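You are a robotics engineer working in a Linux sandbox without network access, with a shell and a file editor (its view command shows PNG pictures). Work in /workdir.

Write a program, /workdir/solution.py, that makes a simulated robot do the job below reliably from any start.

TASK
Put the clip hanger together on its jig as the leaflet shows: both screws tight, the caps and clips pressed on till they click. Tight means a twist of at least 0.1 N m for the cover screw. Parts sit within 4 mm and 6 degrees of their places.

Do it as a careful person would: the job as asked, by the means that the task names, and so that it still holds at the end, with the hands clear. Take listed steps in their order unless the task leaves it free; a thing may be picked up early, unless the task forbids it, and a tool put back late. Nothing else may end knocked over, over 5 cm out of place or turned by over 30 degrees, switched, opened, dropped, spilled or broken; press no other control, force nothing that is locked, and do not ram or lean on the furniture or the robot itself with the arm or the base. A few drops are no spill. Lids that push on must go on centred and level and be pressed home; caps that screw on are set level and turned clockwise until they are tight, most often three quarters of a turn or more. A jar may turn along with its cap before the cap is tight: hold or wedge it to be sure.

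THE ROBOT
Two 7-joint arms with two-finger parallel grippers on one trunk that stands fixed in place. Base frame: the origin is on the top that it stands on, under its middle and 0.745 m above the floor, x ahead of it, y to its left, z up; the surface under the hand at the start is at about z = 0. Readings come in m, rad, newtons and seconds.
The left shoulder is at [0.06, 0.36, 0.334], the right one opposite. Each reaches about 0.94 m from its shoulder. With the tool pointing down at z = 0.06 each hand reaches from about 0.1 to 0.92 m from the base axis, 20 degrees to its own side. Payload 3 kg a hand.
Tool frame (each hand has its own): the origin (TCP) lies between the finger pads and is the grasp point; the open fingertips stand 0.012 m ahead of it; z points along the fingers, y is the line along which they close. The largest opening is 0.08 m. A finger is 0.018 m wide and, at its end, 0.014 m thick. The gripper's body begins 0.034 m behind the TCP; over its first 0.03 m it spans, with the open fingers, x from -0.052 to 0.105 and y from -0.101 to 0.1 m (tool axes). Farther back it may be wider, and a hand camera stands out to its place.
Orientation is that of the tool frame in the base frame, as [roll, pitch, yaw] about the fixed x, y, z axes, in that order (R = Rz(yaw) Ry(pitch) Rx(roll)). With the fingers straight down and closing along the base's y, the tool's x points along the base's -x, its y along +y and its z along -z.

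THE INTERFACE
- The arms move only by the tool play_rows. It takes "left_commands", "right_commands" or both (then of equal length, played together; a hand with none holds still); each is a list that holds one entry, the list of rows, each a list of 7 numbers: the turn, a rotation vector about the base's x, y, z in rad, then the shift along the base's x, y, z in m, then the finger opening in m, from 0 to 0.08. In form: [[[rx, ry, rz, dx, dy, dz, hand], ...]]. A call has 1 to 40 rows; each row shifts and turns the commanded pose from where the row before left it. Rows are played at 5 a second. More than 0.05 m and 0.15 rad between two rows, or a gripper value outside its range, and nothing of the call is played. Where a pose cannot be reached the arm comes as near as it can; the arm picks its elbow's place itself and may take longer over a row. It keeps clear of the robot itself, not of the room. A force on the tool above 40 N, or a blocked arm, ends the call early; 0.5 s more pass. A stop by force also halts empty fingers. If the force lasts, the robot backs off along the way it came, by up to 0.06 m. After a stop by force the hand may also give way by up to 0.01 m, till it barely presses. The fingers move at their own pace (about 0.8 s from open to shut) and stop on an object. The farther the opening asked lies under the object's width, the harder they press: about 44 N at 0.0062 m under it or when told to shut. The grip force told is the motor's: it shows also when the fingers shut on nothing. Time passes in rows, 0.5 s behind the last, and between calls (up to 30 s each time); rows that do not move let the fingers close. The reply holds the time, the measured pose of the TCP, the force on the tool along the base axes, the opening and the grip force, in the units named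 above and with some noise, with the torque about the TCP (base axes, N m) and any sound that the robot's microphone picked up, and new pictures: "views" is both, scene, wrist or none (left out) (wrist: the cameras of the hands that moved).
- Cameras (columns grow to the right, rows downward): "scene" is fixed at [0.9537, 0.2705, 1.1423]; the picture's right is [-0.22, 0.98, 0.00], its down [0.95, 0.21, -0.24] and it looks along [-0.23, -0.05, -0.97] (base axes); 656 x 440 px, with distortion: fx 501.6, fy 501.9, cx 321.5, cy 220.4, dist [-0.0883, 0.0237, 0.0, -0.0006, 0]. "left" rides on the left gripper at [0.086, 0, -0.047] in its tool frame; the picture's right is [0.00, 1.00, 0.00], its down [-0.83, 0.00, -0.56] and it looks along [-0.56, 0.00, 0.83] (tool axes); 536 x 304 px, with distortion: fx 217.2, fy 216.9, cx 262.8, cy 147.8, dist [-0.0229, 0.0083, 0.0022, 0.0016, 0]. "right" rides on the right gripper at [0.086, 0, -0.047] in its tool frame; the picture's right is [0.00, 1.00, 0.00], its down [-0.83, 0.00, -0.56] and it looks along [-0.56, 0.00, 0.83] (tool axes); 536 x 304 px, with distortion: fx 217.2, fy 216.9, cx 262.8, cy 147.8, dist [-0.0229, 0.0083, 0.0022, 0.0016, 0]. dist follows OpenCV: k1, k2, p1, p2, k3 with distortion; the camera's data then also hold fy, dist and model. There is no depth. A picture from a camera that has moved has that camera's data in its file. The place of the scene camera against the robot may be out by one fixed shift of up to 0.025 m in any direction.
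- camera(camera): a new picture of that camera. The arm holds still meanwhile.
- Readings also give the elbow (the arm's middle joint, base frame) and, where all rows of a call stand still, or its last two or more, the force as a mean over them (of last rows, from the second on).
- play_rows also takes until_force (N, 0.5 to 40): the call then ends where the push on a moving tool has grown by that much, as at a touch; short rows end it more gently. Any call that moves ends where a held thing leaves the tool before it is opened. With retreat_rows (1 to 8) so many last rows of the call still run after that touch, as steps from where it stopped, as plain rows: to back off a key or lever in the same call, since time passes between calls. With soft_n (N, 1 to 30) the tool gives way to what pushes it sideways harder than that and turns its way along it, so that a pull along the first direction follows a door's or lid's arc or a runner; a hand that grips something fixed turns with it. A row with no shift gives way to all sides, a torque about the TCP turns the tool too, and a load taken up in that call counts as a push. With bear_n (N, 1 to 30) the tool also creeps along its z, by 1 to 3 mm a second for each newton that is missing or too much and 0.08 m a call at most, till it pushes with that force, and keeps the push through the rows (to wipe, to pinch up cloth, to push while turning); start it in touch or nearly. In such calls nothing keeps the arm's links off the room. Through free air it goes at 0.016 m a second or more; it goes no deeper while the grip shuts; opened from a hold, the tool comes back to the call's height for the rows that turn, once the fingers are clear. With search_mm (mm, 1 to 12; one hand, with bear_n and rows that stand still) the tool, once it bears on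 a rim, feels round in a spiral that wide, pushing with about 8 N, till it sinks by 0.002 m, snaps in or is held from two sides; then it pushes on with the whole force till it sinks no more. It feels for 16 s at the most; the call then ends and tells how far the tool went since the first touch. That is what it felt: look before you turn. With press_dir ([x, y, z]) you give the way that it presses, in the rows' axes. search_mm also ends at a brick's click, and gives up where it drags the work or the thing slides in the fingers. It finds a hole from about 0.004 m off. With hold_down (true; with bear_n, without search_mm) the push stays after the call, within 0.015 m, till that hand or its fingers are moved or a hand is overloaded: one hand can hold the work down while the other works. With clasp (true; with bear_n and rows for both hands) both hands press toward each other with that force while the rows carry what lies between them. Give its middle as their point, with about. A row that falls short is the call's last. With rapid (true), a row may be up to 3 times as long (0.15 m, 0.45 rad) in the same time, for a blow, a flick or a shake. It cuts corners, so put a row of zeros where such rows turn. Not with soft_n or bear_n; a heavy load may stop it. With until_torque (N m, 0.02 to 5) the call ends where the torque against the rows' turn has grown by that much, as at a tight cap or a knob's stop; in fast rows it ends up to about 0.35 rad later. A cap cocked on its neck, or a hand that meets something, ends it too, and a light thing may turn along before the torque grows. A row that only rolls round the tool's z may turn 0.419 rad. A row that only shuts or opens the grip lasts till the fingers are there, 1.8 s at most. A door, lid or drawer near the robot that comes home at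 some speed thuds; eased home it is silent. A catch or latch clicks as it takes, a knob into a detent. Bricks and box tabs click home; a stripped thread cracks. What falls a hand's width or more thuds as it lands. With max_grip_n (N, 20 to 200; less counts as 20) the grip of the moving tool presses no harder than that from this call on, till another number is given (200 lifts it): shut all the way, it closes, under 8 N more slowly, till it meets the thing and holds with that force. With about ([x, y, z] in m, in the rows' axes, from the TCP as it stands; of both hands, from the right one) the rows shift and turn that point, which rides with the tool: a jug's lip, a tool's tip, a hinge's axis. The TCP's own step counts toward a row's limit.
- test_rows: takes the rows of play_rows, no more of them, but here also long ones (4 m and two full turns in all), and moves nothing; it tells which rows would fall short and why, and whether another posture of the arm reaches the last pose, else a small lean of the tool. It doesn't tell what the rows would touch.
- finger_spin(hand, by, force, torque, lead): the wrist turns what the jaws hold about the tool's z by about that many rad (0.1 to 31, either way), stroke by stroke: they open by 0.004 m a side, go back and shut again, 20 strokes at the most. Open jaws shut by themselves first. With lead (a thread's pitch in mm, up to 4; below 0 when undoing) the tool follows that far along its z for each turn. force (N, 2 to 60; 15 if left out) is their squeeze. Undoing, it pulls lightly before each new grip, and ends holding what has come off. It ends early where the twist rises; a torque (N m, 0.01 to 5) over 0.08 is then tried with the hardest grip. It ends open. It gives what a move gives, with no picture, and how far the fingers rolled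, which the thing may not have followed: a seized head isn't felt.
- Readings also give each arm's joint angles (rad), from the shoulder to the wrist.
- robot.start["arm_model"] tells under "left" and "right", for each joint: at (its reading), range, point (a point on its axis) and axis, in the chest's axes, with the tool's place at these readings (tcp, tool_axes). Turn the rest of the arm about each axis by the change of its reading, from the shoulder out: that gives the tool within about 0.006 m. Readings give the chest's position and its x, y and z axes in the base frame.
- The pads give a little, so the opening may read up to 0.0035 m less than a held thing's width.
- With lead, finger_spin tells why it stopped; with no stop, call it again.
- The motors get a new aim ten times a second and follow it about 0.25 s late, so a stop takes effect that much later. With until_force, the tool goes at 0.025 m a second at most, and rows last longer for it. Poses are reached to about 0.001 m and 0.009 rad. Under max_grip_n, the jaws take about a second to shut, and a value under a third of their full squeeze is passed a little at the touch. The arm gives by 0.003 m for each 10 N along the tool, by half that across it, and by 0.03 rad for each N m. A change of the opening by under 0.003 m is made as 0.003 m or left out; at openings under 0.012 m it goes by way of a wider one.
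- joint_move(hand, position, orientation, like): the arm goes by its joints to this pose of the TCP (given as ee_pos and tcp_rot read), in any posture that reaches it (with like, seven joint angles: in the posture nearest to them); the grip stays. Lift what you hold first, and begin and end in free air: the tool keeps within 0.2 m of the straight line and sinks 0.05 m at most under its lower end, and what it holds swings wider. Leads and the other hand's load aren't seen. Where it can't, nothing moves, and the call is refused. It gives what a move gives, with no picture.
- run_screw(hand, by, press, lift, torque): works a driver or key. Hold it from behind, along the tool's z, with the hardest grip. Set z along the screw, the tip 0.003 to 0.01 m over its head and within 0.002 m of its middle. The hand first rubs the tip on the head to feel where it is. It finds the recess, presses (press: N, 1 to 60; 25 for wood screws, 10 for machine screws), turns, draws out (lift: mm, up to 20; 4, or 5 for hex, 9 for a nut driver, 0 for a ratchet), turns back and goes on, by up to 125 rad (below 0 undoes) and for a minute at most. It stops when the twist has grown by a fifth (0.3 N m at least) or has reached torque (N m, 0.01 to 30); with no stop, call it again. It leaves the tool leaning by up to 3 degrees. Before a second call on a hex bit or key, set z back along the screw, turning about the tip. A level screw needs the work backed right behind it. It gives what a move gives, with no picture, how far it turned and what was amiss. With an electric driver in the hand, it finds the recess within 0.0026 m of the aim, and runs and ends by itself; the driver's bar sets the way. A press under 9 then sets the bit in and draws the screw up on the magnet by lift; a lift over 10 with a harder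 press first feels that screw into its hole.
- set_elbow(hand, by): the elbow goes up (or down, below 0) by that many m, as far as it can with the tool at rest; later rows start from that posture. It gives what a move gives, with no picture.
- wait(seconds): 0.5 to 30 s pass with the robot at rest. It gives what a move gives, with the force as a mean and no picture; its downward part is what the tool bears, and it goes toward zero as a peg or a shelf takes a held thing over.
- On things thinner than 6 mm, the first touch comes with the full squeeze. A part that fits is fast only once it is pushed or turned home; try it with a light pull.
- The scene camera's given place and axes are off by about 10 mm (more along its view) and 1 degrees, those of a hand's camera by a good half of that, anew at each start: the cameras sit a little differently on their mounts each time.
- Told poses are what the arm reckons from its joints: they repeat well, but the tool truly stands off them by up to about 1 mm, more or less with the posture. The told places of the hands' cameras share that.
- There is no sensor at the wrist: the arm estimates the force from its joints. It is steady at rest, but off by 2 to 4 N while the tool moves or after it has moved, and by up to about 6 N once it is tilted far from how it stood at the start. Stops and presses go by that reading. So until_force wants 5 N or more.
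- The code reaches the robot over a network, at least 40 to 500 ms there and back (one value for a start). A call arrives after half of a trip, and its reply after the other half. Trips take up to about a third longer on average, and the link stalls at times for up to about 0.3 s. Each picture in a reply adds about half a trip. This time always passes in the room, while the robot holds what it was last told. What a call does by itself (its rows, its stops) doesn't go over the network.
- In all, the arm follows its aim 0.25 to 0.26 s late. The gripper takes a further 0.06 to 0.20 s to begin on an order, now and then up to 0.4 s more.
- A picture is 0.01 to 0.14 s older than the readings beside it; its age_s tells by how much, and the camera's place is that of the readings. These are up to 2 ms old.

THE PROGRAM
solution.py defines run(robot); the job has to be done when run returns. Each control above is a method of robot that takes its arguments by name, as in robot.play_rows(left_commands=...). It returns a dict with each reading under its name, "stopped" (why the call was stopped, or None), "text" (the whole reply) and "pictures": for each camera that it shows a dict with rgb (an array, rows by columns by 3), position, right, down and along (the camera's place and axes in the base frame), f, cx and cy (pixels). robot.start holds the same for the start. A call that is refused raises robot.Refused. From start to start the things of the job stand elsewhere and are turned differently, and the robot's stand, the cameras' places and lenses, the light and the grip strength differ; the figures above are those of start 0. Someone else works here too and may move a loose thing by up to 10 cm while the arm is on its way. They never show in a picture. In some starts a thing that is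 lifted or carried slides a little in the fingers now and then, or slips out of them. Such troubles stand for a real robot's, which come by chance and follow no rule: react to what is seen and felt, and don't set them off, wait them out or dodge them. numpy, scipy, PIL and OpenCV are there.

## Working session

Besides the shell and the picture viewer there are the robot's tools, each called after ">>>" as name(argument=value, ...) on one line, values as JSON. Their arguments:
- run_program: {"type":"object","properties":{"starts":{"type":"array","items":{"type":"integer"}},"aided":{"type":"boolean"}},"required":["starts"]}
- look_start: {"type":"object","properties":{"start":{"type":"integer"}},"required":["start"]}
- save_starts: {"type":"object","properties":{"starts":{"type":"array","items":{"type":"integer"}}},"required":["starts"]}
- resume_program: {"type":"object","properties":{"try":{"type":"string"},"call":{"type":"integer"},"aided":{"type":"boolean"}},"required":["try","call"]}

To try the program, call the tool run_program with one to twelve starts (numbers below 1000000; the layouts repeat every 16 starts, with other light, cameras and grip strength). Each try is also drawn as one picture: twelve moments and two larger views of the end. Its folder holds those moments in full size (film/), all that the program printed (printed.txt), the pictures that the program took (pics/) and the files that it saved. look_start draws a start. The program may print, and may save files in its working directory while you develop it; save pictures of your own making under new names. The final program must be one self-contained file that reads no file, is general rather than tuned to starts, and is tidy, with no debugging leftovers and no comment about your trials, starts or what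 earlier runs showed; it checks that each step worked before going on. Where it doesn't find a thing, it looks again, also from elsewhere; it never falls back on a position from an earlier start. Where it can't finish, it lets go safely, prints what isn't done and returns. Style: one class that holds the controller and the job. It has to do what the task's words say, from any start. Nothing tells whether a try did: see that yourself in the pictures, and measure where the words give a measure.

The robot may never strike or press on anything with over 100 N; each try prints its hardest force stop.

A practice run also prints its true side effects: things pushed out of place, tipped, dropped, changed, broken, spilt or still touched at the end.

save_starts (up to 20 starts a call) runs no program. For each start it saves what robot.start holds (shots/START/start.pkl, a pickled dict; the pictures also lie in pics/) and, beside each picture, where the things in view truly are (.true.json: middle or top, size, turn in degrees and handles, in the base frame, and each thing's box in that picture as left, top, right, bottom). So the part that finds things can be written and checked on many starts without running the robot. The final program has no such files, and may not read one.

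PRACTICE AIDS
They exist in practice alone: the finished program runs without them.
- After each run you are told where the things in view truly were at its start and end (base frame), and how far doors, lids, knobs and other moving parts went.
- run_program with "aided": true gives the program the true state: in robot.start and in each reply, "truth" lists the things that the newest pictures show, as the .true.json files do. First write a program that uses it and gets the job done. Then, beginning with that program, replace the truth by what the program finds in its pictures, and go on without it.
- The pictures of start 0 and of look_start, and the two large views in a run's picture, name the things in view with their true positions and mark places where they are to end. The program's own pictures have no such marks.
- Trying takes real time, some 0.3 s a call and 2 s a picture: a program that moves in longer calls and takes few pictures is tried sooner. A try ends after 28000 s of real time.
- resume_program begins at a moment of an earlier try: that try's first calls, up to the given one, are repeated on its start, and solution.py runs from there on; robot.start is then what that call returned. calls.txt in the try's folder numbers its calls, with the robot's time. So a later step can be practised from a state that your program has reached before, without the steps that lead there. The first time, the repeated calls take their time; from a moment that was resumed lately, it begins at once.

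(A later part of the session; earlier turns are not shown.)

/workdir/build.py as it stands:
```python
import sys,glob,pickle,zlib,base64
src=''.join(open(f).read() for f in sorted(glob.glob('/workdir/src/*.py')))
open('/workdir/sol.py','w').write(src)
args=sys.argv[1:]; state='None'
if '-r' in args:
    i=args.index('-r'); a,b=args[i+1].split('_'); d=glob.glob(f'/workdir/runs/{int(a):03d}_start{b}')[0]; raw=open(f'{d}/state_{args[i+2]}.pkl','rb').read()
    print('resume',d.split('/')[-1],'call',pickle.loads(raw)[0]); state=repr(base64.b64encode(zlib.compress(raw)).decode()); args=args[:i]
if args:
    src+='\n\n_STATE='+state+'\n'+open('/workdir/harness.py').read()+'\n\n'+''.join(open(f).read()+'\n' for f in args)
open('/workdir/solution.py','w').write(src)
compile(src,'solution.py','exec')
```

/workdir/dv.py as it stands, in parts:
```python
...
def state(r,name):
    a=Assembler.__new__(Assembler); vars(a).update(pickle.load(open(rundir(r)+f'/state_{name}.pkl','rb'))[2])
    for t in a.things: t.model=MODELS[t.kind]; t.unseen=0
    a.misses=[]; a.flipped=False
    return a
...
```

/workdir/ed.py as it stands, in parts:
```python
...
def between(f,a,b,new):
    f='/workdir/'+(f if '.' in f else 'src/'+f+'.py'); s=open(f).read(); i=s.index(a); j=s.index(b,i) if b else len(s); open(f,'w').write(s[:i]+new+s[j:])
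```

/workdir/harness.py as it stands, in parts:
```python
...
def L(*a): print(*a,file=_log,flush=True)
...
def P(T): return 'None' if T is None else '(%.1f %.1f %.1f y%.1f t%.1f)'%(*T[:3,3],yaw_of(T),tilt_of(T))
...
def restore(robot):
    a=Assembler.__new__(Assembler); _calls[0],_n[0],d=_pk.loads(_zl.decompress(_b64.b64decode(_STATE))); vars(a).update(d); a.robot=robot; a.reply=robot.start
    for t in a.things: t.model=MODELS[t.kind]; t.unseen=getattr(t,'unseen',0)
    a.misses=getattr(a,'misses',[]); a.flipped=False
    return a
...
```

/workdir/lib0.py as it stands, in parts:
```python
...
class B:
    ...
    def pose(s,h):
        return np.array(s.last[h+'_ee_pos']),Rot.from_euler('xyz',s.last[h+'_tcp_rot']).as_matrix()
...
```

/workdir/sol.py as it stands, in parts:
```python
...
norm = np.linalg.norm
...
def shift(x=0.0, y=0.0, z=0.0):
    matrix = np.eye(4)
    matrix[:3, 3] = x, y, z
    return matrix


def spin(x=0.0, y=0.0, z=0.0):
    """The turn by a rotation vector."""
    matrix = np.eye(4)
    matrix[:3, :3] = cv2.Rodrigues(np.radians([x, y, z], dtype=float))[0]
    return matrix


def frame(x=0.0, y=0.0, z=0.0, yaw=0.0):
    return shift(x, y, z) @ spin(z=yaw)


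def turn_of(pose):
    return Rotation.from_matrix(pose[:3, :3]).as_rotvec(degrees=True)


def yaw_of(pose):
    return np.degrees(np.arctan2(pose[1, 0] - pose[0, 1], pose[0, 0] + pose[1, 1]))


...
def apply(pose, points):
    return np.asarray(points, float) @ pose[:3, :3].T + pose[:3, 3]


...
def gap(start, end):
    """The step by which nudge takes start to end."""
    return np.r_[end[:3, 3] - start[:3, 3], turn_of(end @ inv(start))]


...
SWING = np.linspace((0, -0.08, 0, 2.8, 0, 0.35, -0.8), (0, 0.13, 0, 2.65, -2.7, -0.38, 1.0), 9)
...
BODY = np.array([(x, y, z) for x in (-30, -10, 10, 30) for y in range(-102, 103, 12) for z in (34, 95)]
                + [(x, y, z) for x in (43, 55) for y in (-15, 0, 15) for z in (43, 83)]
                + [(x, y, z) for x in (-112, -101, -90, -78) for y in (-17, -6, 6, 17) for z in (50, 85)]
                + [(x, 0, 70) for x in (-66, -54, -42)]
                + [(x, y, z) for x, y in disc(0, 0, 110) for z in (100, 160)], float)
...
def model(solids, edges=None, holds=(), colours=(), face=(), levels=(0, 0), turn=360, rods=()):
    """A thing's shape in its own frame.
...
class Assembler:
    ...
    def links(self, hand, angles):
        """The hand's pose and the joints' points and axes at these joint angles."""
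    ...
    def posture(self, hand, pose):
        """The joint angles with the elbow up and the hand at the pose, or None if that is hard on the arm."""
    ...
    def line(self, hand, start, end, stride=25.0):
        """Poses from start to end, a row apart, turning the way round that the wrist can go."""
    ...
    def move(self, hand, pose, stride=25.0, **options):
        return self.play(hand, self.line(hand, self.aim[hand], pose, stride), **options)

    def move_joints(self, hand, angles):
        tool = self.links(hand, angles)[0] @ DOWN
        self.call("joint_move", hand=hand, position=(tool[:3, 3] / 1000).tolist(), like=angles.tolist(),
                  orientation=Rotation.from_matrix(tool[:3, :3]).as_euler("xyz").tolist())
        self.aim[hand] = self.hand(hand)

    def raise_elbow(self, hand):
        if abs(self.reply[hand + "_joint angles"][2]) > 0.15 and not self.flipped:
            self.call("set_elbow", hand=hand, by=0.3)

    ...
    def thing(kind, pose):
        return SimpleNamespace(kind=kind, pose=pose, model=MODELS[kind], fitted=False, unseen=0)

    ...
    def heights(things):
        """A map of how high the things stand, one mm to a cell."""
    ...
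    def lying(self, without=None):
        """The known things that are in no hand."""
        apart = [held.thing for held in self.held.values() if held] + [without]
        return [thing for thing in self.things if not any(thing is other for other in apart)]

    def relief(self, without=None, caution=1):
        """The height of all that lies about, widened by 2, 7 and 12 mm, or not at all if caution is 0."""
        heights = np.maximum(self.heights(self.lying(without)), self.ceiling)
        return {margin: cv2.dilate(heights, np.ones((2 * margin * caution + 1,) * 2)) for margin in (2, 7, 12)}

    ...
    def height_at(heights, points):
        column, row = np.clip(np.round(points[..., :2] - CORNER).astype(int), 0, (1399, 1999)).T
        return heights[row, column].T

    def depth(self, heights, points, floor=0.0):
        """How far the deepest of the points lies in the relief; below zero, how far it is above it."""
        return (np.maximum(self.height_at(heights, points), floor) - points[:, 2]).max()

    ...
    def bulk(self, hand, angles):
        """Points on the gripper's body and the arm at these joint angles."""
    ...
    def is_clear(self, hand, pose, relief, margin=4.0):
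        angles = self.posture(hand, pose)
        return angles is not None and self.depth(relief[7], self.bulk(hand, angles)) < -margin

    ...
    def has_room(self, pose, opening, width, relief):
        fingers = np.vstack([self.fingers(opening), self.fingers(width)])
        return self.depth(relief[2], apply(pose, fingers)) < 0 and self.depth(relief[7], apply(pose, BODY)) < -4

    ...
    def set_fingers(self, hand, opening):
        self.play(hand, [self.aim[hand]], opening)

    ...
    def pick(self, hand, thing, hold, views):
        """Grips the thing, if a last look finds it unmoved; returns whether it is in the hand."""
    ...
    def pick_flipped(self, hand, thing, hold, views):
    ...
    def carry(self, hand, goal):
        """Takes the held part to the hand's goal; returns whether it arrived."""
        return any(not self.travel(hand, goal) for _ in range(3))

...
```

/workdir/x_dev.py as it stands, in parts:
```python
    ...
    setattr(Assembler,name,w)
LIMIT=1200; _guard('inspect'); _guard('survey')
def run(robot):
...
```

View /workdir/runs/060_start249/film/00_1561s.png

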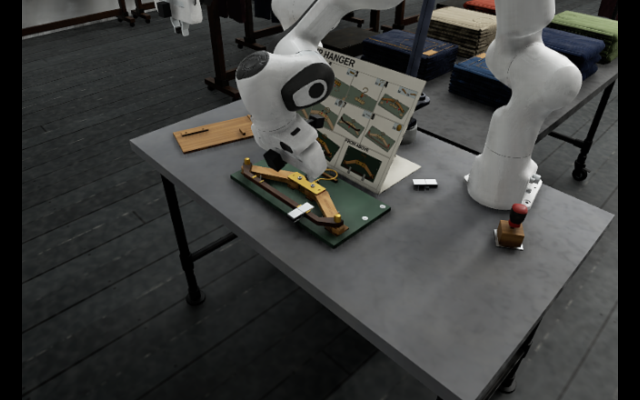

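```bash
cd /workdir; cat > t1.py <<'E'
from dv import *
np.set_printoptions(precision=2,suppress=True,linewidth=200)
a=state('48_249','clip1')
for t in a.things:
    if not t.fitted: print(t.kind,P(t.pose))
clip=[t for t in a.things if t.kind=='clip' and not t.fitted][0]
clip.pose=frame(171.4,202.3,0,-133.4)
a.flipped=True
for c in (1,0):
  rel=a.relief(clip,c)
  for h in clip.model.holds:
    p=clip.pose@h.pose
    if a.has_room(p,h.opening,h.width,rel) and h.opening>=h.width+10:
        q=a.posture('left',p)
        if q is not None and a.is_clear('left',p,rel): print(c,'%.1f'%h.cost,P(p),'pitch %.0f'%turn_of(spin(z=-yaw_of(p))@p)[1],q,a.posture('left',shift(z=30)@p),a.posture('left',shift(z=45)@p))
E
python3 t1.py
```

```text
base (60.0 359.9 0.0 y0.0 t0.0)
base (60.0 -360.1 0.0 y0.0 t0.0)
jig (414.4 20.1 0.0 y90.0 t0.0)
leaflet (288.4 -57.9 0.0 y90.0 t0.0)
screwdriver (204.5 472.8 0.0 y0.0 t0.0)
board (377.9 -400.3 -0.0 y73.8 t0.0)
clip (159.6 216.1 0.0 y45.0 t0.0)
1 9.6 (164.2 208.6 18.4 y-88.4 t20.0) pitch -20 [-0.93  0.72  0.8   3.   -2.7   0.36  0.94] None None
1 10.1 (164.2 208.6 18.4 y-88.4 t20.0) pitch -20 [-0.93  0.72  0.8   3.   -2.7   0.36  0.94] None None
0 8.6 (164.2 206.3 17.4 y-88.4 t10.0) pitch -10 [-0.21  0.4   0.66  2.92 -2.7   0.19  1.57] [-0.32  0.24  0.84  2.95 -2.7   0.07  1.65] [-0.49  0.17  1.04  2.96 -2.7  -0.    1.69]
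0 9.1 (164.2 206.3 17.4 y-88.4 t10.0) pitch -10 [-0.21  0.4   0.66  2.92 -2.7   0.19  1.57] [-0.32  0.24  0.84  2.95 -2.7   0.07  1.65] [-0.49  0.17  1.04  2.96 -2.7  -0.    1.69]
0 9.6 (164.2 208.6 18.4 y-88.4 t20.0) pitch -20 [-0.93  0.72  0.8   3.   -2.7   0.36  0.94] None None
0 10.1 (164.2 208.6 18.4 y-88.4 t20.0) pitch -20 [-0.93  0.72  0.8   3.   -2.7   0.36  0.94] None None
```

```bash
cd /workdir; grep -n "flip\|travel\|move" runs/059_start249/log.txt | cut -c1-200 | head -30; cat > t1.py <<'E'
from dv import *
np.set_printoptions(precision=2,suppress=True,linewidth=200)
a=state('48_249','clip1')
clip=[t for t in a.things if t.kind=='clip' and not t.fitted][0]
clip.pose=frame(171.4,202.3,0,-133.4)
a.flipped=True
H=a.heights(a.lying(clip))
R={m:cv2.dilate(H,np.ones((2*m+1,)*2)) for m in (0,5,10,15,20,30,40,50)}
def clear(q): 
    b=a.bulk('left',q); return max([m for m in R if a.depth(R[m],b)<0],default=-1)
def ik(pose,angles):
    angles=angles.copy()
    for _ in range(40):
        now,points,axes=a.links('left',angles)
        turn=cv2.Rodrigues(pose[:3,:3]@now[:3,:3].T)[0].ravel()
        error=np.r_[(pose[:3,3]-now[:3,3])/300,turn]
        if norm(error)<0.001: return angles
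        J=np.c_[np.cross(axes,now[:3,3]-points)/300,axes].T
        step=J.T@np.linalg.solve(J@J.T+1e-4*np.eye(6),error)
        angles+=step*min(1,.05/np.abs(step).max())
    return angles
if __name__=='__main__':
  S=a.links('left',SWING[-1])[0]
  G=frame(164,206,17.4,-88)@spin(y=-10)
  for z in (62,45):
    G2=shift(z=z-17.4)@G
    for name,st in (('swing',S),('low',shift(z=z-S[2,3])@S),('near',frame(241,250,z,-94)@spin(y=-9.5)),('x',shift(60,0)@G2),('y',shift(40,40)@G2)):
        q=a.posture('left',st); 
        if q is None: print(name,'none'); continue
        out=[(q,clear(q))]
        for p0,p1 in((st,G2),(G2,G)):
            for p in a.line('left',p0,p1,3): q=ik(p,q)
            out.append((q,clear(q)))
        print(z,name,*[f'{q} {c}' for q,c in out])
  for p in a.line('left',S,shift(z=45)@G): q=a.posture('left',p); print(P(p),q,q is not None and clear(q))
E
python3 t1.py
```

```text
2:   #713 1566s travel l   (402.8 116.6 112.2 y-55.5 t26.3) w79.9 F [-1.  1.  1.] q0.2/623  
4:   #715 1569s travel l   (321.2 172.6 94.8 y-110.4 t33.0) w79.9 F [-2.  1.  1.] q0.2/640  
6:   #717 1572s travel l   (239.5 228.8 74.6 y-165.2 t40.1) w79.9 F [-2.  1.  2.] q0.2/645  
20:   #721 1579s travel l   (340.0 290.6 107.8 y-108.4 t18.9) w79.9 F [-3.  1.  1.] q0.2/657  
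22:   #723 1583s travel l   (450.1 359.0 137.6 y-46.4 t4.2) w79.9 F [-1.  0.  1.] q0.2/656  
24:   #725 1588s flipwrist l joint_move positio=[0.32 0.29 0.11] like=[0.00 0.13 0.00 2.65 -2.70 -0.38] orienta=[3.10 0.15 1.41] (317.7 292.3 106.7 y-99.2 t9.1) w79.9 F [ 1. -0.  1.] [ 0.11  0.13 -0.1
25:   #726 1593s travel l   (220.6 237.2 83.8 y-91.8 t9.5) w67.0 F [-0.  2.  1.] [ 0.08  0.01  0.    3.02 -2.08 -0.19  0.56]  {'left hand out of reach, approached as far as the arm can': 'row 7 (row 7
27:  fit isunmoved [50] 1.00 [-0.63  1.3  -0.84 -0.04  2.05 -0.02]
36:   #732 1600s travel l   (318.3 292.6 106.6 y-99.1 t9.0) w67.0 F [-2. -1.  1.] [ 0.08  0.13 -0.08  2.65 -2.68 -0.38  0.98]  
37:   #733 1605s flipwrist l joint_move positio=[0.45 0.36 0.14] like=[0.00 -0.08 0.00 2.80 0.00 0.35] orienta=[3.09 0.05 2.34] (451.9 360.2 139.0 y-45.8 t4.2) w67.0 F [ 1. -0. -0.] [ 0.09 -0.08 -0.09
38:   #734 1609s travel l   (351.9 298.4 112.0 y-102.0 t16.8) w79.9 F [-0.  1.  1.] q-0.1/657  
39:   #735 1612s travel l   (242.0 231.6 75.6 y-163.9 t39.9) w79.9 F [-2.  2.  3.] q-0.1/646  
51:   #737 1616s travel l   (343.3 293.1 109.2 y-107.3 t19.1) w79.9 F [-3.  1.  0.] q-0.1/657  
52:   #738 1619s travel l   (452.2 359.6 138.3 y-45.9 t3.8) w79.9 F [-3. -0.  0.] q-0.1/655  
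53:   #739 1624s flipwrist l joint_move positio=[0.32 0.29 0.11] like=[0.00 0.13 0.00 2.65 -2.70 -0.38] orienta=[3.10 0.15 1.41] (318.4 291.6 107.1 y-99.1 t9.3) w79.9 F [-1. -0.  1.] [ 0.14  0.13 -0.1
54:   #740 1628s travel l   (220.6 237.7 83.7 y-92.2 t9.5) w67.0 F [-1.  1.  1.] [ 0.11  0.01 -0.04  3.03 -2.05 -0.19  0.52]  {'left hand out of reach, approached as far as the arm can': 'row 7 (row 7
56:  fit isunmoved [50] 0.99 [-0.36  1.02 -0.58 -0.04  1.99 -0.04]
65:   #746 1636s travel l   (318.2 292.8 107.5 y-99.3 t9.0) w67.0 F [0. 0. 0.] [ 0.1   0.13 -0.11  2.65 -2.68 -0.39  0.97]  
66:   #747 1640s flipwrist l joint_move positio=[0.45 0.36 0.14] like=[0.00 -0.08 0.00 2.80 0.00 0.35] orienta=[3.09 0.05 2.34] (451.7 359.5 139.0 y-46.0 t4.0) w67.0 F [0. 1. 0.] [ 0.06 -0.08 -0.06  2
67:   #748 1644s travel l   (350.5 298.7 112.5 y-101.5 t17.0) w79.9 F [-1.  2.  1.] q-0.1/658  
68:   #749 1647s travel l   (239.1 231.4 75.9 y-162.8 t40.1) w79.9 F [-2.  2.  0.] q-0.1/647  
80:   #751 1652s travel l   (341.5 292.7 109.1 y-106.9 t18.9) w79.9 F [-0. -0.  0.] q-0.1/656  
81:   #752 1655s travel l   (452.3 360.4 139.1 y-45.7 t4.2) w79.9 F [0. 0. 1.] q-0.1/655  
82:   #753 1659s flipwrist l joint_move positio=[0.32 0.29 0.11] like=[0.00 0.13 0.00 2.65 -2.70 -0.38] orienta=[3.10 0.15 1.41] (317.8 291.8 106.6 y-98.8 t9.2) w79.9 F [ 1. -1.  3.] [ 0.12  0.13 -0.1
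83:   #754 1663s travel l   (220.1 237.5 83.7 y-92.6 t9.5) w67.0 F [-0.  1.  2.] [ 0.08  0.   -0.01  3.04 -2.03 -0.18  0.49]  {'left hand out of reach, approached as far as the arm can': 'row 7 (row 7
85:  fit isunmoved [50] 0.98 [-0.66  0.65 -0.5  -0.13  2.    0.12]
94:   #760 1670s travel l   (317.4 292.6 107.4 y-98.8 t9.3) w67.0 F [-1. -1.  1.] [ 0.06  0.13 -0.07  2.66 -2.67 -0.39  0.97]  
95:   #761 1675s flipwrist l joint_move positio=[0.45 0.36 0.14] like=[0.00 -0.08 0.00 2.80 0.00 0.35] orienta=[3.09 0.05 2.34] (452.3 360.0 139.0 y-45.8 t3.8) w67.0 F [ 0. -1. -0.] [ 0.04 -0.08 -0.05
96:   #762 1678s travel l   (350.9 299.1 111.5 y-101.8 t17.0) w79.9 F [-1.  1. -0.] q-0.1/658  
97:   #763 1681s travel l   (239.9 231.5 75.4 y-163.2 t40.1) w79.9 F [-2.  2.  1.] q-0.0/646  
62 swing [ 0.    0.13 -0.    2.65 -2.7  -0.38  1.  ] 30 [-0.02  0.08  0.76  3.38 -0.17 -0.42 -0.64] 0 [ 0.29  0.59  0.53  3.25  0.23 -0.77 -0.99] -1
62 low [-0.22  0.28  0.2   2.63 -2.7  -0.24  0.96] 30 [-0.73  0.21  1.12  3.01 -2.45  0.05  1.29] 0 [-0.54  0.5   0.8   2.98 -2.49  0.3   1.16] 0
62 near [-0.36  0.21  0.53  2.82 -2.7  -0.13  1.23] 20 [-0.63  0.19  1.08  2.99 -2.55  0.03  1.45] 0 [-0.42  0.46  0.75  2.96 -2.55  0.26  1.3 ] 0
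62 x [-0.21  0.21  0.62  2.82 -2.7  -0.09  1.56] 0 [-0.49  0.17  1.04  2.96 -2.7   0.    1.7 ] 0 [-0.24  0.41  0.68  2.93 -2.67  0.2   1.53] 0
62 y [-0.68  0.19  0.89  2.94 -2.7  -0.05  1.36] 5 [-0.62  0.19  1.08  2.99 -2.55  0.02  1.46] 0 [-0.42  0.46  0.75  2.96 -2.56  0.25  1.3 ] 0
45 swing [ 0.    0.13 -0.    2.65 -2.7  -0.38  1.  ] 30 [-0.85  0.42  1.05  3.06 -2.3   0.25  0.93] 0 [-0.75  0.6   0.87  3.02 -2.39  0.4   0.91] 0
45 low [-0.25  0.34  0.23  2.62 -2.7  -0.2   0.94] 30 [-0.55  0.31  0.92  2.99 -2.49  0.13  1.3 ] 0 [-0.47  0.47  0.77  2.97 -2.53  0.27  1.24] 0
45 near [-0.33  0.28  0.49  2.81 -2.7  -0.07  1.2 ] 20 [-0.45  0.28  0.88  2.98 -2.57  0.11  1.43] 0 [-0.37  0.44  0.73  2.95 -2.59  0.24  1.36] 0
45 x [-0.17  0.28  0.56  2.81 -2.7  -0.03  1.53] 0 [-0.3   0.25  0.82  2.95 -2.7   0.08  1.66] 0 [-0.2   0.4   0.66  2.92 -2.7   0.19  1.58] 0
45 y [-0.55  0.27  0.73  2.92 -2.7   0.02  1.32] 5 [-0.47  0.29  0.89  2.98 -2.56  0.11  1.41] 0 [-0.38  0.45  0.74  2.95 -2.58  0.24  1.35] 0
(298.9 281.3 101.3 y-97.7 t9.3) [-0.14  0.11  0.18  2.7  -2.7  -0.34  1.06] 30
(279.7 270.6 95.7 y-96.3 t9.4) [-0.31  0.1   0.39  2.76 -2.7  -0.29  1.12] 30
(260.4 259.8 90.2 y-94.9 t9.5) [-0.47  0.1   0.61  2.8  -2.7  -0.24  1.19] 30
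(241.1 249.0 84.6 y-93.5 t9.6) [-0.61  0.11  0.8   2.85 -2.7  -0.19  1.27] 20
(221.8 238.3 79.1 y-92.2 t9.7) [-0.68  0.12  0.94  2.89 -2.7  -0.15  1.36] 15
(202.6 227.5 73.5 y-90.8 t9.8) [-0.67  0.14  1.02  2.92 -2.7  -0.1   1.46] 15
(183.3 216.8 68.0 y-89.4 t9.9) [-0.61  0.15  1.05  2.94 -2.7  -0.05  1.57] 10
(164.0 206.0 62.4 y-88.0 t10.0) [-0.49  0.17  1.04  2.96 -2.7  -0.    1.7 ] 0
```

```bash
cd /workdir; cat > t2.py <<'E'
from t1 import *
G=frame(164,206,17.4,-88)@spin(y=-10); G2=shift(z=45)@G
res=[]
for (x,y),yaw,pitch,q5 in product([(318,292),(300,292),(318,260),(300,320),(330,330),(280,280),(350,290)],(-110,-99,-88,-75),(-9,0,8),(-2.7,)):
    st=frame(x,y,62,yaw)@spin(y=pitch); q=a.posture('left',st)
    if q is None: continue
    q0=q; m=0; m5=0; c=99
    for p0,p1 in((st,G2),(G2,G)):
        for i,p in enumerate(a.line('left',p0,p1,5)):
            q=ik(p,q); m=max(m,q[3]); m5=min(m5,q[4])
            if i%6==0: c=min(c,clear(q))
    res.append((round(m,3),round(m5,2),c,(x,y,yaw,pitch),q0,clear(q0),q))
for r in sorted(res,key=lambda r:r[0])[:25]: print(*r)
E
python3 t2.py
```

```text
2.966 -2.69 0 (280, 280, -110, 8) [ 1.23  0.33 -0.87  2.7  -2.7  -0.26  1.18] 30 [-0.28  0.42  0.69  2.93 -2.65  0.21  1.48]
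2.966 -2.69 0 (280, 280, -99, 8) [ 1.21  0.34 -0.85  2.68 -2.7  -0.29  1.37] 30 [-0.28  0.42  0.69  2.93 -2.65  0.21  1.48]
2.967 -2.69 0 (280, 280, -88, 8) [ 1.17  0.36 -0.83  2.66 -2.7  -0.31  1.55] 30 [-0.28  0.42  0.7   2.93 -2.64  0.21  1.47]
2.967 -2.7 0 (280, 280, -75, 8) [ 1.12  0.37 -0.79  2.65 -2.7  -0.34  1.76] 30 [-0.29  0.42  0.7   2.94 -2.64  0.22  1.47]
2.968 -2.7 0 (318, 260, -75, 8) [ 1.07  0.44 -0.72  2.51 -2.7  -0.42  1.8 ] 30 [-0.29  0.42  0.7   2.94 -2.64  0.22  1.46]
2.969 -2.69 0 (318, 260, -110, 8) [ 1.15  0.4  -0.78  2.56 -2.7  -0.33  1.21] 30 [-0.3   0.42  0.7   2.94 -2.63  0.22  1.45]
2.969 -2.69 0 (318, 260, -99, 8) [ 1.14  0.42 -0.77  2.54 -2.7  -0.36  1.4 ] 30 [-0.3   0.42  0.7   2.94 -2.63  0.22  1.46]
2.969 -2.7 0 (318, 260, -88, 8) [ 1.11  0.43 -0.75  2.52 -2.7  -0.39  1.58] 30 [-0.29  0.42  0.7   2.94 -2.64  0.22  1.46]
2.971 -2.69 0 (300, 292, -110, 8) [ 1.12  0.34 -0.84  2.66 -2.7  -0.27  1.11] 30 [-0.31  0.42  0.71  2.94 -2.63  0.22  1.44]
2.971 -2.69 0 (300, 292, -99, 8) [ 1.11  0.36 -0.83  2.64 -2.7  -0.3   1.3 ] 30 [-0.31  0.42  0.71  2.94 -2.63  0.22  1.44]
2.971 -2.7 0 (300, 292, -88, 8) [ 1.08  0.38 -0.81  2.62 -2.7  -0.33  1.49] 30 [-0.31  0.42  0.71  2.94 -2.62  0.22  1.44]
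2.971 -2.7 0 (318, 260, -75, 0) [ 0.69  0.31 -0.44  2.57 -2.7  -0.31  1.68] 30 [-0.31  0.42  0.71  2.94 -2.62  0.22  1.44]
2.972 -2.7 0 (300, 292, -75, 8) [ 1.04  0.39 -0.78  2.6  -2.7  -0.36  1.7 ] 30 [-0.31  0.42  0.71  2.94 -2.62  0.22  1.44]
2.972 -2.7 0 (318, 260, -75, -9) [-0.1   0.27  0.22  2.63 -2.7  -0.21  1.51] 30 [-0.31  0.43  0.71  2.94 -2.62  0.22  1.43]
2.973 -2.69 0 (318, 292, -99, 8) [ 1.05  0.39 -0.8   2.59 -2.7  -0.32  1.29] 30 [-0.32  0.43  0.71  2.94 -2.62  0.23  1.42]
2.973 -2.7 0 (318, 292, -88, 8) [ 1.03  0.41 -0.78  2.57 -2.7  -0.35  1.47] 30 [-0.32  0.43  0.71  2.94 -2.62  0.23  1.42]
2.973 -2.7 0 (318, 292, -75, 8) [ 0.99  0.42 -0.75  2.55 -2.7  -0.39  1.69] 30 [-0.32  0.43  0.71  2.94 -2.62  0.23  1.42]
2.973 -2.69 0 (280, 280, -75, 0) [ 0.66  0.24 -0.45  2.71 -2.7  -0.24  1.62] 30 [-0.32  0.43  0.71  2.94 -2.62  0.22  1.43]
2.974 -2.69 0 (318, 292, -110, 8) [ 1.06  0.37 -0.8   2.6  -2.7  -0.29  1.09] 30 [-0.33  0.43  0.71  2.94 -2.61  0.23  1.42]
2.976 -2.69 0 (300, 320, -110, 8) [ 1.03  0.32 -0.86  2.69 -2.7  -0.24  0.99] 30 [-0.34  0.43  0.72  2.94 -2.61  0.23  1.4 ]
2.976 -2.69 0 (300, 320, -99, 8) [ 1.02  0.34 -0.85  2.67 -2.7  -0.27  1.19] 30 [-0.34  0.43  0.72  2.94 -2.61  0.23  1.4 ]
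2.976 -2.7 0 (300, 320, -88, 8) [ 1.    0.36 -0.83  2.65 -2.7  -0.3   1.38] 30 [-0.34  0.43  0.72  2.94 -2.61  0.23  1.4 ]
2.976 -2.7 0 (300, 320, -75, 8) [ 0.96  0.38 -0.8   2.63 -2.7  -0.34  1.6 ] 30 [-0.34  0.43  0.72  2.94 -2.6   0.23  1.4 ]
2.976 -2.7 0 (350, 290, -88, 8) [ 0.96  0.46 -0.74  2.46 -2.7  -0.4   1.46] 30 [-0.34  0.43  0.72  2.94 -2.6   0.23  1.4 ]
2.977 -2.7 0 (350, 290, -99, 8) [ 0.98  0.44 -0.75  2.48 -2.7  -0.37  1.27] 30 [-0.35  0.43  0.72  2.94 -2.6   0.23  1.39]
```

```bash
cd /workdir; cat > e1.py <<'E'
from ed import *
between('f_plan','        The elbow sinks as the hand turns, so it is raised again after each part of the turn. A flipped wrist','        self.raise_elbow(hand)\n        start, relief','''        The elbow sinks as the hand turns, so it is raised again after each part of the turn.
        """
        if opening is not None:
            self.opening[hand] = opening
        if self.flipped:
            return self.move(hand, goal)
''')
E
cat ed.py; grep -n "def between" -A8 ed.py
```

```text
def sub(f,a,b):
    f='/workdir/'+(f if '.' in f else 'src/'+f+'.py'); s=open(f).read(); assert s.count(a)==1,(f,a,s.count(a)); open(f,'w').write(s.replace(a,b))
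def between(f,a,b,new):
    f='/workdir/'+(f if '.' in f else 'src/'+f+'.py'); s=open(f).read(); i=s.index(a); j=s.index(b,i) if b else len(s); open(f,'w').write(s[:i]+new+s[j:])
3:def between(f,a,b,new):
4-    f='/workdir/'+(f if '.' in f else 'src/'+f+'.py'); s=open(f).read(); i=s.index(a); j=s.index(b,i) if b else len(s); open(f,'w').write(s[:i]+new+s[j:])
```

```bash
cd /workdir; cat >> e1.py <<'E'
between('f_plan','        if self.flipped:\n            for angles in (self.posture','        turned = np.cumsum','')
between('f_plan','    def flip_wrist','    def viewpoint','')
sub('e_robot',' > 0.15 and not self.flipped:',' > 0.15:')
sub('b_models','(0, 0.13, 0, 2.65, -2.7, -0.38, 1.0), 9)','(0, 0.27, 0.1, 2.63, -2.7, -0.22, 1.5), 9)')
between('h_pick','    def pick_flipped','    def let_go','''    def pick_flipped(self, hand, thing, hold, views):
        """Picks a thing close to the hand's own shoulder: the wrist swings over where there is most room, and back."""
        heights, above = self.relief()[12], shift(z=45) @ thing.pose @ hold.pose

        def danger(swing):
            shapes = [self.bulk(hand, angles) for angles in swing]
            shapes += [apply(pose, BODY) for pose in self.line(hand, self.links(hand, swing[-1])[0], above)]
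            return sum(max(self.depth(heights, points) + 30, 0) for points in shapes)

        swing = min((SWING + (turn, 0, 0, 0, 0, 0, 0) for turn in (0, -0.2, 0.2, -0.4, 0.4, -0.7, -1, -1.3)), key=danger)
        if not self.carry(hand, self.links(hand, swing[0])[0]):
            return False
        self.move_joints(hand, swing[-1])
        self.flipped, entry = True, self.aim[hand]
        self.pick(hand, thing, hold, views)
        for goal in (shift(z=entry[2, 3] - self.aim[hand][2, 3]) @ self.aim[hand], entry, entry):
            with suppress(InterruptedError):
                self.move(hand, goal)
        self.flipped = False
        self.move_joints(hand, swing[0])
        return self.held[hand] is not None

''')
E
python3 e1.py; python3 build.py; cat > t3.py <<'E'
from t1 import *
a.flipped=False
heights=a.relief()[12]; above=frame(164,206,62.4,-88)@spin(y=-10)
for turn in (0, -0.2, 0.2, -0.4, 0.4, -0.7, -1, -1.3):
    swing=SWING+(turn,0,0,0,0,0,0)
    shapes = [a.bulk('left', angles) for angles in swing]
    shapes += [apply(pose, BODY) for pose in a.line('left', a.links('left', swing[-1])[0], above)]
    d=np.array([a.depth(heights,p) for p in shapes]); print(turn,np.maximum(d+30,0).sum().round(),d.round())
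for q in SWING: print(P(a.links('left',q)[0]))
E
python3 t3.py
```

```text
0 339.0 [-166. -152. -137. -113.  -99.  -87.  -89.  -88.  -89.  -89.  -82.  -79.  -80.  -80.  121.  158.]
-0.2 188.0 [-166. -152. -137. -122. -108.  -97.  -89.  -88.  -89.  -89.  -89.  -89.  -82.  -83.  -80.  -56.  -77.  158.]
0.2 732.0 [-155. -122. -112. -100.  -96.  -60.   16.   53.  -81.  -79.   13.   53.   94.  135.  158.]
-0.4 325.0 [-166. -152. -137. -122. -108.  -97.  -90.  -88.   13.   13.   13.  -21.  -55.  -86.  -83.  -83.  -56.  -56.  158.]
0.4 1428.0 [-118. -117. -115. -109.  -54.   13.   89.  140.  165.  174.  173.  110.  137.  158.]
-0.7 2882.0 [-166. -152. -137. -122. -108.  -97.  -90.  -23.   13.   13.   12.   12.   12.   13.  548.  608.  608.  548.  -44.  -43.  158.]
-1 6166.0 [-166. -152. -137. -122. -108.  -97.  -90.  -40.   18.   18.   18.   18.   18.  608.  608.  608.  608.  608.  608.  608.  606.  607.  158.]
-1.3 8020.0 [-166. -152. -137. -122. -108.  -97.  -90.   20.   18.   18.   18.   17.  548.  608.  608.  608.  608.  608.  608.  608.  608.  608.  606.  607.  158.]
(452.0 359.8 138.9 y-45.9 t4.1)
(466.9 345.6 135.6 y-48.4 t9.4)
(474.7 322.2 130.0 y-51.6 t14.3)
(471.6 293.8 121.3 y-55.4 t17.4)
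(455.5 266.4 109.7 y-59.5 t18.5)
(427.5 246.1 96.0 y-63.7 t17.7)
(391.0 238.4 82.1 y-67.7 t15.3)
(352.0 246.6 69.5 y-71.5 t11.5)
(317.6 271.3 59.7 y-74.9 t7.3)
```

```bash
cd /workdir; cat > t2.py <<'E'
from t1 import *
G=frame(164,206,17.4,-88)@spin(y=-10); G2=shift(z=45)@G
for turn in (0,-0.1,-0.2,-0.4):
    q=SWING[-1]+(turn,0,0,0,0,0,0); st=a.links('left',q)[0]; m=0; m5=0; c=[]
    for p0,p1 in((st,G2),(G2,G)):
        for i,p in enumerate(a.line('left',p0,p1,5)):
            q=ik(p,q); m=max(m,q[3]); m5=min(m5,q[4])
            if i%4==0: c.append(clear(q))
    print(turn,P(st),round(m,3),round(m5,2),c,q)
H2=cv2.dilate(H,np.ones((11,11)))
b=a.bulk('left',q); bad=b[a.height_at(H2,b)>b[:,2]]; print(bad.round(), len(BODY), np.where(a.height_at(H2,b)>b[:,2]))
E
python3 t2.py
```

```text
0 (317.6 271.3 59.7 y-74.9 t7.3) 2.974 -2.7 [30, 30, 30, 30, 30, 20, 15, 10, 0, 0, 0, 0] [-0.32  0.43  0.71  2.94 -2.62  0.23  1.42]
-0.1 (325.1 297.5 59.7 y-69.2 t7.3) 2.977 -2.7 [30, 30, 30, 30, 30, 20, 20, 20, 10, 0, 0, 0, 0] [-0.34  0.43  0.72  2.94 -2.6   0.23  1.4 ]
-0.2 (330.0 324.2 59.7 y-63.5 t7.3) 2.98 -2.7 [30, 30, 30, 30, 30, 20, 20, 20, 20, 10, 0, 0, 0, 0] [-0.36  0.44  0.73  2.95 -2.59  0.24  1.37]
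-0.4 (331.7 378.6 59.7 y-52.0 t7.3) 2.988 -2.7 [5, 5, 5, 10, 15, 20, 20, 15, 15, 15, 20, 10, 0, 0, 0, 0] [-0.41  0.45  0.75  2.95 -2.56  0.25  1.32]
[[151. 159.  69.]
 [166. 159.  69.]
 [181. 160.  69.]] 227 (array([150, 152, 154]),)
```

```bash
cd /workdir; sed -i 's/^LIMIT=1200/LIMIT=800/' x_dev.py; python3 build.py x_dev.py -r 48_249 clip1; sed -i 's/^LIMIT=800/LIMIT=1200/' x_dev.py; grep -n "LIMIT=" solution.py
```

```text
resume 048_start249 call 712
1915:LIMIT=800; _guard('inspect'); _guard('survey')
```

>>> resume_program(try="048_start249", call=712, aided=true)

```text
start 249: the program ran to its end; ended at 1762 s after 96 calls; force stops 0; side effects: none; picture: runs/061_start249/film.png
truly, at the start (base frame, m): pinned yoke middle [0.461, -0.384, 0.02], turned 164.0 degrees; brass hook middle [0.294, -0.452, 0.01], turned -35.0 degrees; left hanger arm middle [0.437, -0.232, 0.017], turned 153.0 degrees; right hanger arm middle [0.475, 0.269, 0.017], turned 11.0 degrees; yoke cover middle [0.312, -0.34, 0.021], turned 164.0 degrees; cranked trouser bar middle [0.413, 0.386, 0.008], turned 179.0 degrees; cover screw middle [0.567, -0.337, 0.004], turned -158.0 degrees; domed cap middle [0.54, 0.103, 0.008], turned 58.0 degrees; trouser clip middle [0.47, 0.557, 0.007], turned 165.0 degrees; domed cap middle [0.279, 0.542, 0.008], turned 73.0 degrees; trouser clip middle [0.167, 0.211, 0.007], turned -133.0 degrees; fittings board middle [0.38, -0.401, 0.009], turned 74.0 degrees; leaflet middle [0.194, -0.058, 0.133], turned 90.0 degrees
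truly, at the end (base frame, m): pinned yoke middle [0.415, 0.02, 0.024], turned 90.0 degrees; brass hook middle [0.37, 0.02, 0.023], turned 90.0 degrees; left hanger arm middle [0.443, -0.077, 0.033], turned 90.0 degrees; right hanger arm middle [0.443, 0.116, 0.033], turned 90.0 degrees; yoke cover middle [0.415, 0.019, 0.032], turned -90.0 degrees; cranked trouser bar middle [0.486, 0.019, 0.038], turned 90.0 degrees; domed cap middle [0.474, 0.186, 0.05], turned 29.0 degrees; trouser clip middle [0.512, 0.104, 0.039], turned 90.0 degrees; domed cap middle [0.474, -0.147, 0.05], turned -18.0 degrees; trouser clip middle [0.167, 0.211, 0.007], turned -133.0 degrees; fittings board middle [0.38, -0.401, 0.009], turned 74.0 degrees; stubby screwdriver middle [0.209, 0.469, 0.052], turned -61.0 degrees; screwdriver stand middle [0.208, 0.471, 0.019], turned 123.0 degrees
Stopped: call limit. Not done: left clip, checking the caps.
[] 808 calls 124s real
```

```bash
cd /workdir; sed -n 18,50p runs/061_start249/log.txt | cut -c1-520
```

```text
inspect left clip(171.6 202.4 0.0 y-133.4 t0.0) -> [v102] 
   #720 1576s raiseelbow l set_elbow by=0.30 (239.7 228.9 74.6 y-165.1 t40.0) w79.9 F [-2.  1.  3.] q0.2/646  
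   #721 1578s travel l   (304.7 295.4 98.3 y-123.7 t25.8) w79.9 F [-3.  0.  2.] q0.1/657  
   #722 1580s travel l   (368.5 362.5 117.9 y-82.0 t11.7) w79.9 F [-1.  0.  0.] q0.1/658  
   #723 1583s travel l   (443.9 436.8 139.8 y-34.3 t4.1) w79.9 F [-0.  1.  0.] q0.1/655  
   #724 1587s movejoints l joint_move like=[-0.20 0.27 0.10 2.63 -2.70 -0.22] (330.0 324.3 59.5 y-63.3 t7.4) w79.9 F [1. 1. 1.] [-0.17  0.26  0.05  2.64 -2.62 -0.22  1.4 ]  
   #725 1589s travel l   (218.6 245.2 61.2 y-80.3 t8.7) w67.0 F [1. 1. 1.] [-0.58  0.18  0.74  2.93 -2.52 -0.05  1.28]  {'left hand out of reach, approached as far as the arm can': "row 7 (row 7: the arm would meet the robot's body; short by 0.021 m and 0.052 rad)"}
   #726 1590s pick l  views=wrist (218.6 245.2 61.1 y-80.3 t8.7) w67.0 F [1. 1. 1.] [-0.58  0.18  0.74  2.93 -2.52 -0.05  1.28]  
  fit isunmoved [50] 0.91 [-1.43  1.59 -0.15 -0.37  1.62  0.25]
  fit refine [50, 50] 0.94 [-2.63  1.43  0.63 -0.03  1.08  1.2 ]
  fit refine [50, 50] 0.77 [ 1.8   0.19  0.   -0.    0.   -0.4 ]
measure clip(171.6 202.4 0.0 y-133.4 t0.0) (171.6 202.4 0.0 y-133.4 t0.0) [v102 v103] -> [0.94 (174.5 203.4 0.6 y-132.2 t1.1)] err [-0.  -1.   0.6] yaw 0.8 tilt 0
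   #727 1592s pick l   (200.1 231.4 57.2 y-82.7 t9.3) w67.0 F [2. 2. 3.] [-0.4   0.18  0.8   2.9  -2.84 -0.03  1.79]  {'left hand out of reach, approached as far as the arm can': "row 2 (row 2: the arm would meet the robot's body; short by 0.02 m and 0.035 rad)"}
   #728 1594s pick l  until_f=8 (182.8 218.8 35.5 y-85.4 t9.0) w67.0 F [0. 1. 3.] [-0.32  0.3   0.7   2.93 -2.65  0.1   1.51]  {'left hand out of reach, approached as far as the arm can': "row 9 (row 9: the arm would meet the robot's body; short by 0.004 m and 0.0 rad)"}
   #729 1595s ease l   (182.6 218.7 37.4 y-85.4 t9.0) w67.0 F [0. 1. 3.] [-0.33  0.29  0.71  2.93 -2.65  0.09  1.52]  
   #730 1596s pick l   (182.7 218.7 37.3 y-85.4 t9.0) w67.0 F [0. 1. 3.] [-0.33  0.29  0.71  2.93 -2.65  0.09  1.52]  {'left hand out of reach, approached as far as the arm can': "row 1 (row 1: the arm would meet the robot's body; short by 0.023 m and 0.035 rad)"}
pick left clip(174.5 203.4 0.6 y-132.2 t1.1) {spot=(0.0 -10.0 4.0 y45.0 t0.0) pose=(2.0 -8.0 17.4 y45.0 t10.0) opening=67.25 cost=8.57} [v102] -> False 
   #731 1597s pickflipped l   (182.7 218.7 37.4 y-85.4 t9.0) w67.0 F [0. 1. 3.] [-0.33  0.29  0.71  2.93 -2.65  0.09  1.52]  {'left hand out of reach, approached as far as the arm can': "row 1 (row 1: the arm would meet the robot's body; short by 0.022 m and 0.0 rad)"}
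   #732 1599s pickflipped l   (329.6 324.6 59.4 y-63.3 t7.4) w67.0 F [-2. -1.  1.] [-0.16  0.26  0.02  2.66 -2.57 -0.22  1.34]  
   #733 1600s pickflipped l   (329.8 324.7 59.8 y-63.4 t7.4) w67.0 F [-1. -0.  1.] [-0.16  0.26  0.02  2.66 -2.57 -0.21  1.34]  
   #734 1604s movejoints l joint_move like=[-0.20 -0.08 0.00 2.80 0.00 0.35] (444.3 437.8 139.2 y-34.4 t4.4) w67.0 F [ 1. -0.  0.] [-0.17 -0.08 -0.03  2.8  -0.01  0.35 -0.79]  
   #735 1608s travel l   (378.2 372.6 121.7 y-75.3 t10.0) w79.9 F [1. 1. 1.] q-0.0/658  
   #736 1610s travel l   (313.4 307.1 101.3 y-115.7 t24.2) w79.9 F [-2.  1.  3.] q-0.0/656  
   #737 1612s travel l   (239.7 232.7 75.1 y-162.2 t39.7) w79.9 F [-2.  2.  3.] q0.0/647  
   #738 1613s inspect l  views=wrist (239.9 232.9 75.2 y-162.1 t39.7) w79.9 F [-2.  2.  3.] q0.0/647  
  spot clip 0.71 (159.3 217.7 0.6 y50.0 t0.0)
  spot clip 0.72 (158.1 216.4 0.0 y50.0 t0.0)
seek [v104] clip [167.  210.    7.6] 60 clip(174.5 203.4 0.6 y-132.2 t1.1) True -> (158.1 216.4 0.0 y50.0 t0.0) 
  fit refine [50] 1.00 [ 0.3  -0.11  0.11  0.02 -0.03 -3.17]
  fit refine [50] 1.00 [-0.3   0.18  0.    0.    0.   -0.16]
measure clip(174.5 203.4 0.6 y-132.2 t1.1) (158.1 216.4 0.0 y50.0 t0.0) [v104] -> [1.00 (158.0 216.5 0.0 y46.7 t0.0)] err [-1.7 -1.4  0. ] yaw 179.7 tilt 0
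  fit refine [50] 1.00 [ 0.   -0.12 -0.1   0.19 -0.92 -0.56]
  fit refine [50] 1.00 [ 1.72 -0.85  0.   -0.   -0.   -0.51]
```

```bash
cd /workdir; cat > x_t.py <<'E'
def run(robot):
    a=restore(robot); a.heard=''; a.misses=[]; a.flipped=False; hand='left'
    swing=SWING+(-0.2,0,0,0,0,0,0)
    a.carry(hand,a.links(hand,swing[0])[0]); a.move_joints(hand,swing[-1]); a.flipped=True
    a.set_fingers(hand,70)
    def test(stops):
        track=[a.aim[hand]]
        for s in stops: track+=a.line(hand,track[-1],s,25)
        rows=[[*map(float,np.radians(g[3:])),*map(float,g[:3]/1000),0.07] for g in (gap(p,q) for p,q in zip(track,track[1:]))]
        r=robot.test_rows(left_commands=[rows]); return r['text'],len(rows)
    first=True
    for yaw in (-105,-96,-88,-80,-70):
        for pitch in (-15,-10,-5,0,5):
            out=[]
            for x,y in ((164,206),(172,206),(178,206),(172,198),(180,198)):
                G=frame(x,y,17,yaw)@spin(y=pitch)
                t,n=test([shift(60,0,40)@G,shift(0,0,20)@G,G])
                if first: print(t); first=False
                L(yaw,pitch,x,y,n,t)
                out.append('body' if 'body' in t else 'lim' if 'short' in t else 'ok')
            print(yaw,pitch,*out)
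E
python3 build.py x_t.py -r 48_249 clip1
```

```text
resume 048_start249 call 712
```

>>> resume_program(try="048_start249", call=712, aided=true)

```text
start 249: the program ran to its end; ended at 1593 s after 129 calls; force stops 0; side effects: none; picture: runs/062_start249/film.png
truly, at the start (base frame, m): pinned yoke middle [0.461, -0.384, 0.02], turned 164.0 degrees; brass hook middle [0.294, -0.452, 0.01], turned -35.0 degrees; left hanger arm middle [0.437, -0.232, 0.017], turned 153.0 degrees; right hanger arm middle [0.475, 0.269, 0.017], turned 11.0 degrees; yoke cover middle [0.312, -0.34, 0.021], turned 164.0 degrees; cranked trouser bar middle [0.413, 0.386, 0.008], turned 179.0 degrees; cover screw middle [0.567, -0.337, 0.004], turned -158.0 degrees; domed cap middle [0.54, 0.103, 0.008], turned 58.0 degrees; trouser clip middle [0.47, 0.557, 0.007], turned 165.0 degrees; domed cap middle [0.279, 0.542, 0.008], turned 73.0 degrees; trouser clip middle [0.167, 0.211, 0.007], turned -133.0 degrees; fittings board middle [0.38, -0.401, 0.009], turned 74.0 degrees; leaflet middle [0.194, -0.058, 0.133], turned 90.0 degrees
truly, at the end (base frame, m): pinned yoke middle [0.415, 0.02, 0.024], turned 90.0 degrees; brass hook middle [0.37, 0.02, 0.023], turned 90.0 degrees; left hanger arm middle [0.443, -0.077, 0.033], turned 90.0 degrees; right hanger arm middle [0.443, 0.116, 0.033], turned 90.0 degrees; yoke cover middle [0.415, 0.019, 0.032], turned -90.0 degrees; cranked trouser bar middle [0.486, 0.019, 0.038], turned 90.0 degrees; cover screw middle [0.415, -0.004, 0.031], turned -149.0 degrees; cover screw middle [0.415, 0.044, 0.031], turned -148.0 degrees; domed cap middle [0.474, 0.186, 0.05], turned 29.0 degrees; trouser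 clip middle [0.512, 0.104, 0.039], turned 90.0 degrees; domed cap middle [0.474, -0.147, 0.05], turned -18.0 degrees; stubby screwdriver middle [0.209, 0.469, 0.052], turned -61.0 degrees; screwdriver stand middle [0.208, 0.471, 0.019], turned 123.0 degrees; fittings board middle [0.38, -0.401, 0.009], turned 74.0 degrees; leaflet middle [0.194, -0.058, 0.133], turned 90.0 degrees
left hand would fall short: row 9, 10 (row 9: the arm would meet the robot's body; short by 0.008 m and 0.0 rad; no clear posture reaches the last pose from here; it does with the tool turned by [0.227, 0.122, -0.052] rad about the base axes)
-105 -15 body body body ok ok
-105 -10 body ok ok ok ok
-105 -5 ok ok ok ok ok
-105 0 ok ok ok ok ok
-105 5 ok ok ok ok ok
-96 -15 body body body body ok
-96 -10 ok ok ok ok ok
-96 -5 ok ok ok ok ok
-96 0 ok ok ok ok ok
-96 5 ok ok ok ok ok
-88 -15 body body body body body
-88 -10 body body ok ok ok
-88 -5 body ok ok ok ok
-88 0 body ok ok ok ok
-88 5 ok ok ok ok ok
-80 -15 body body body body body
-80 -10 body body body body body
-80 -5 body body body body body
-80 0 body body body body ok
-80 5 body body ok ok ok
-70 -15 body body body body body
-70 -10 body body body body body
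-70 -5 body body body body body
-70 0 body body body body body
-70 5 body body body body body
```

```bash
cd /workdir; cat > t4.py <<'E'
from dv import *
rows=[l.split() for l in open('runs/062_start249/printed.txt') if l[:1]=='-' and len(l.split())==7]
out=[]
for r in rows:
    for (x,y),res in zip(((164,206),(172,206),(178,206),(172,198),(180,198)),r[2:]):
        G=frame(x,y,17,int(r[0]))@spin(y=int(r[1])); p=apply(G,BODY); d=norm(p[:,:2]-(60,360),axis=1); i=d.argmin()
        out.append((round(d[i],1),res,'cam' if BODY[i,0]<-60 else 'body',r[0],r[1],x,y))
for o in sorted(out):
    if 92<o[0]<112: print(*o)
E
python3 t4.py
```

```text
92.3 body cam -80 5 172 206
92.8 body body -96 -15 178 206
93.4 body cam -88 0 164 206
93.5 body cam -80 0 172 198
93.7 body cam -88 -15 172 206
93.7 ok body -105 -5 172 206
94.2 body cam -80 0 178 206
94.6 ok body -105 -10 172 198
95.0 body cam -70 5 180 198
95.4 body cam -80 -5 180 198
95.4 body cam -88 -10 172 206
95.4 ok body -105 -5 178 206
95.8 ok cam -88 5 164 206
96.1 body cam -88 -15 172 198
96.9 ok cam -80 5 172 198
97.1 ok body -105 -10 180 198
97.3 ok cam -80 5 178 206
97.6 ok cam -88 -5 172 206
97.8 ok body -96 -10 164 206
98.1 ok cam -88 -10 172 198
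98.8 ok body -96 -10 172 206
99.4 body body -96 -15 172 198
99.5 body cam -88 -15 178 206
99.5 ok body -105 0 164 206
99.9 ok body -96 -10 178 206
100.1 ok cam -80 0 180 198
100.6 ok cam -88 0 172 206
100.8 ok cam -88 -5 172 198
100.9 ok body -105 0 172 206
101.0 ok body -96 -15 180 198
101.1 ok cam -88 -10 178 206
101.5 ok body -105 -5 172 198
102.3 ok body -105 0 178 206
102.4 ok body -105 5 164 206
102.9 ok cam -88 5 172 206
103.2 ok cam -88 -5 178 206
103.4 ok cam -80 5 180 198
103.6 ok body -105 -5 180 198
103.6 ok body -105 5 172 206
103.7 body cam -88 -15 180 198
104.2 ok cam -88 0 172 198
105.0 ok body -105 5 178 206
105.1 ok cam -96 -5 164 206
105.6 ok cam -88 -10 180 198
106.1 ok cam -88 0 178 206
106.4 ok body -96 -5 172 206
106.7 ok body -96 -10 172 198
106.8 ok cam -88 5 172 198
106.9 ok cam -96 0 164 206
107.4 ok body -96 -5 178 206
108.1 ok body -96 -10 180 198
108.1 ok cam -88 -5 180 198
108.2 ok cam -88 5 178 206
108.4 ok cam -96 5 164 206
108.7 ok body -105 0 172 198
110.6 ok body -105 0 180 198
111.3 ok cam -88 0 180 198
111.5 ok body -105 5 172 198
```

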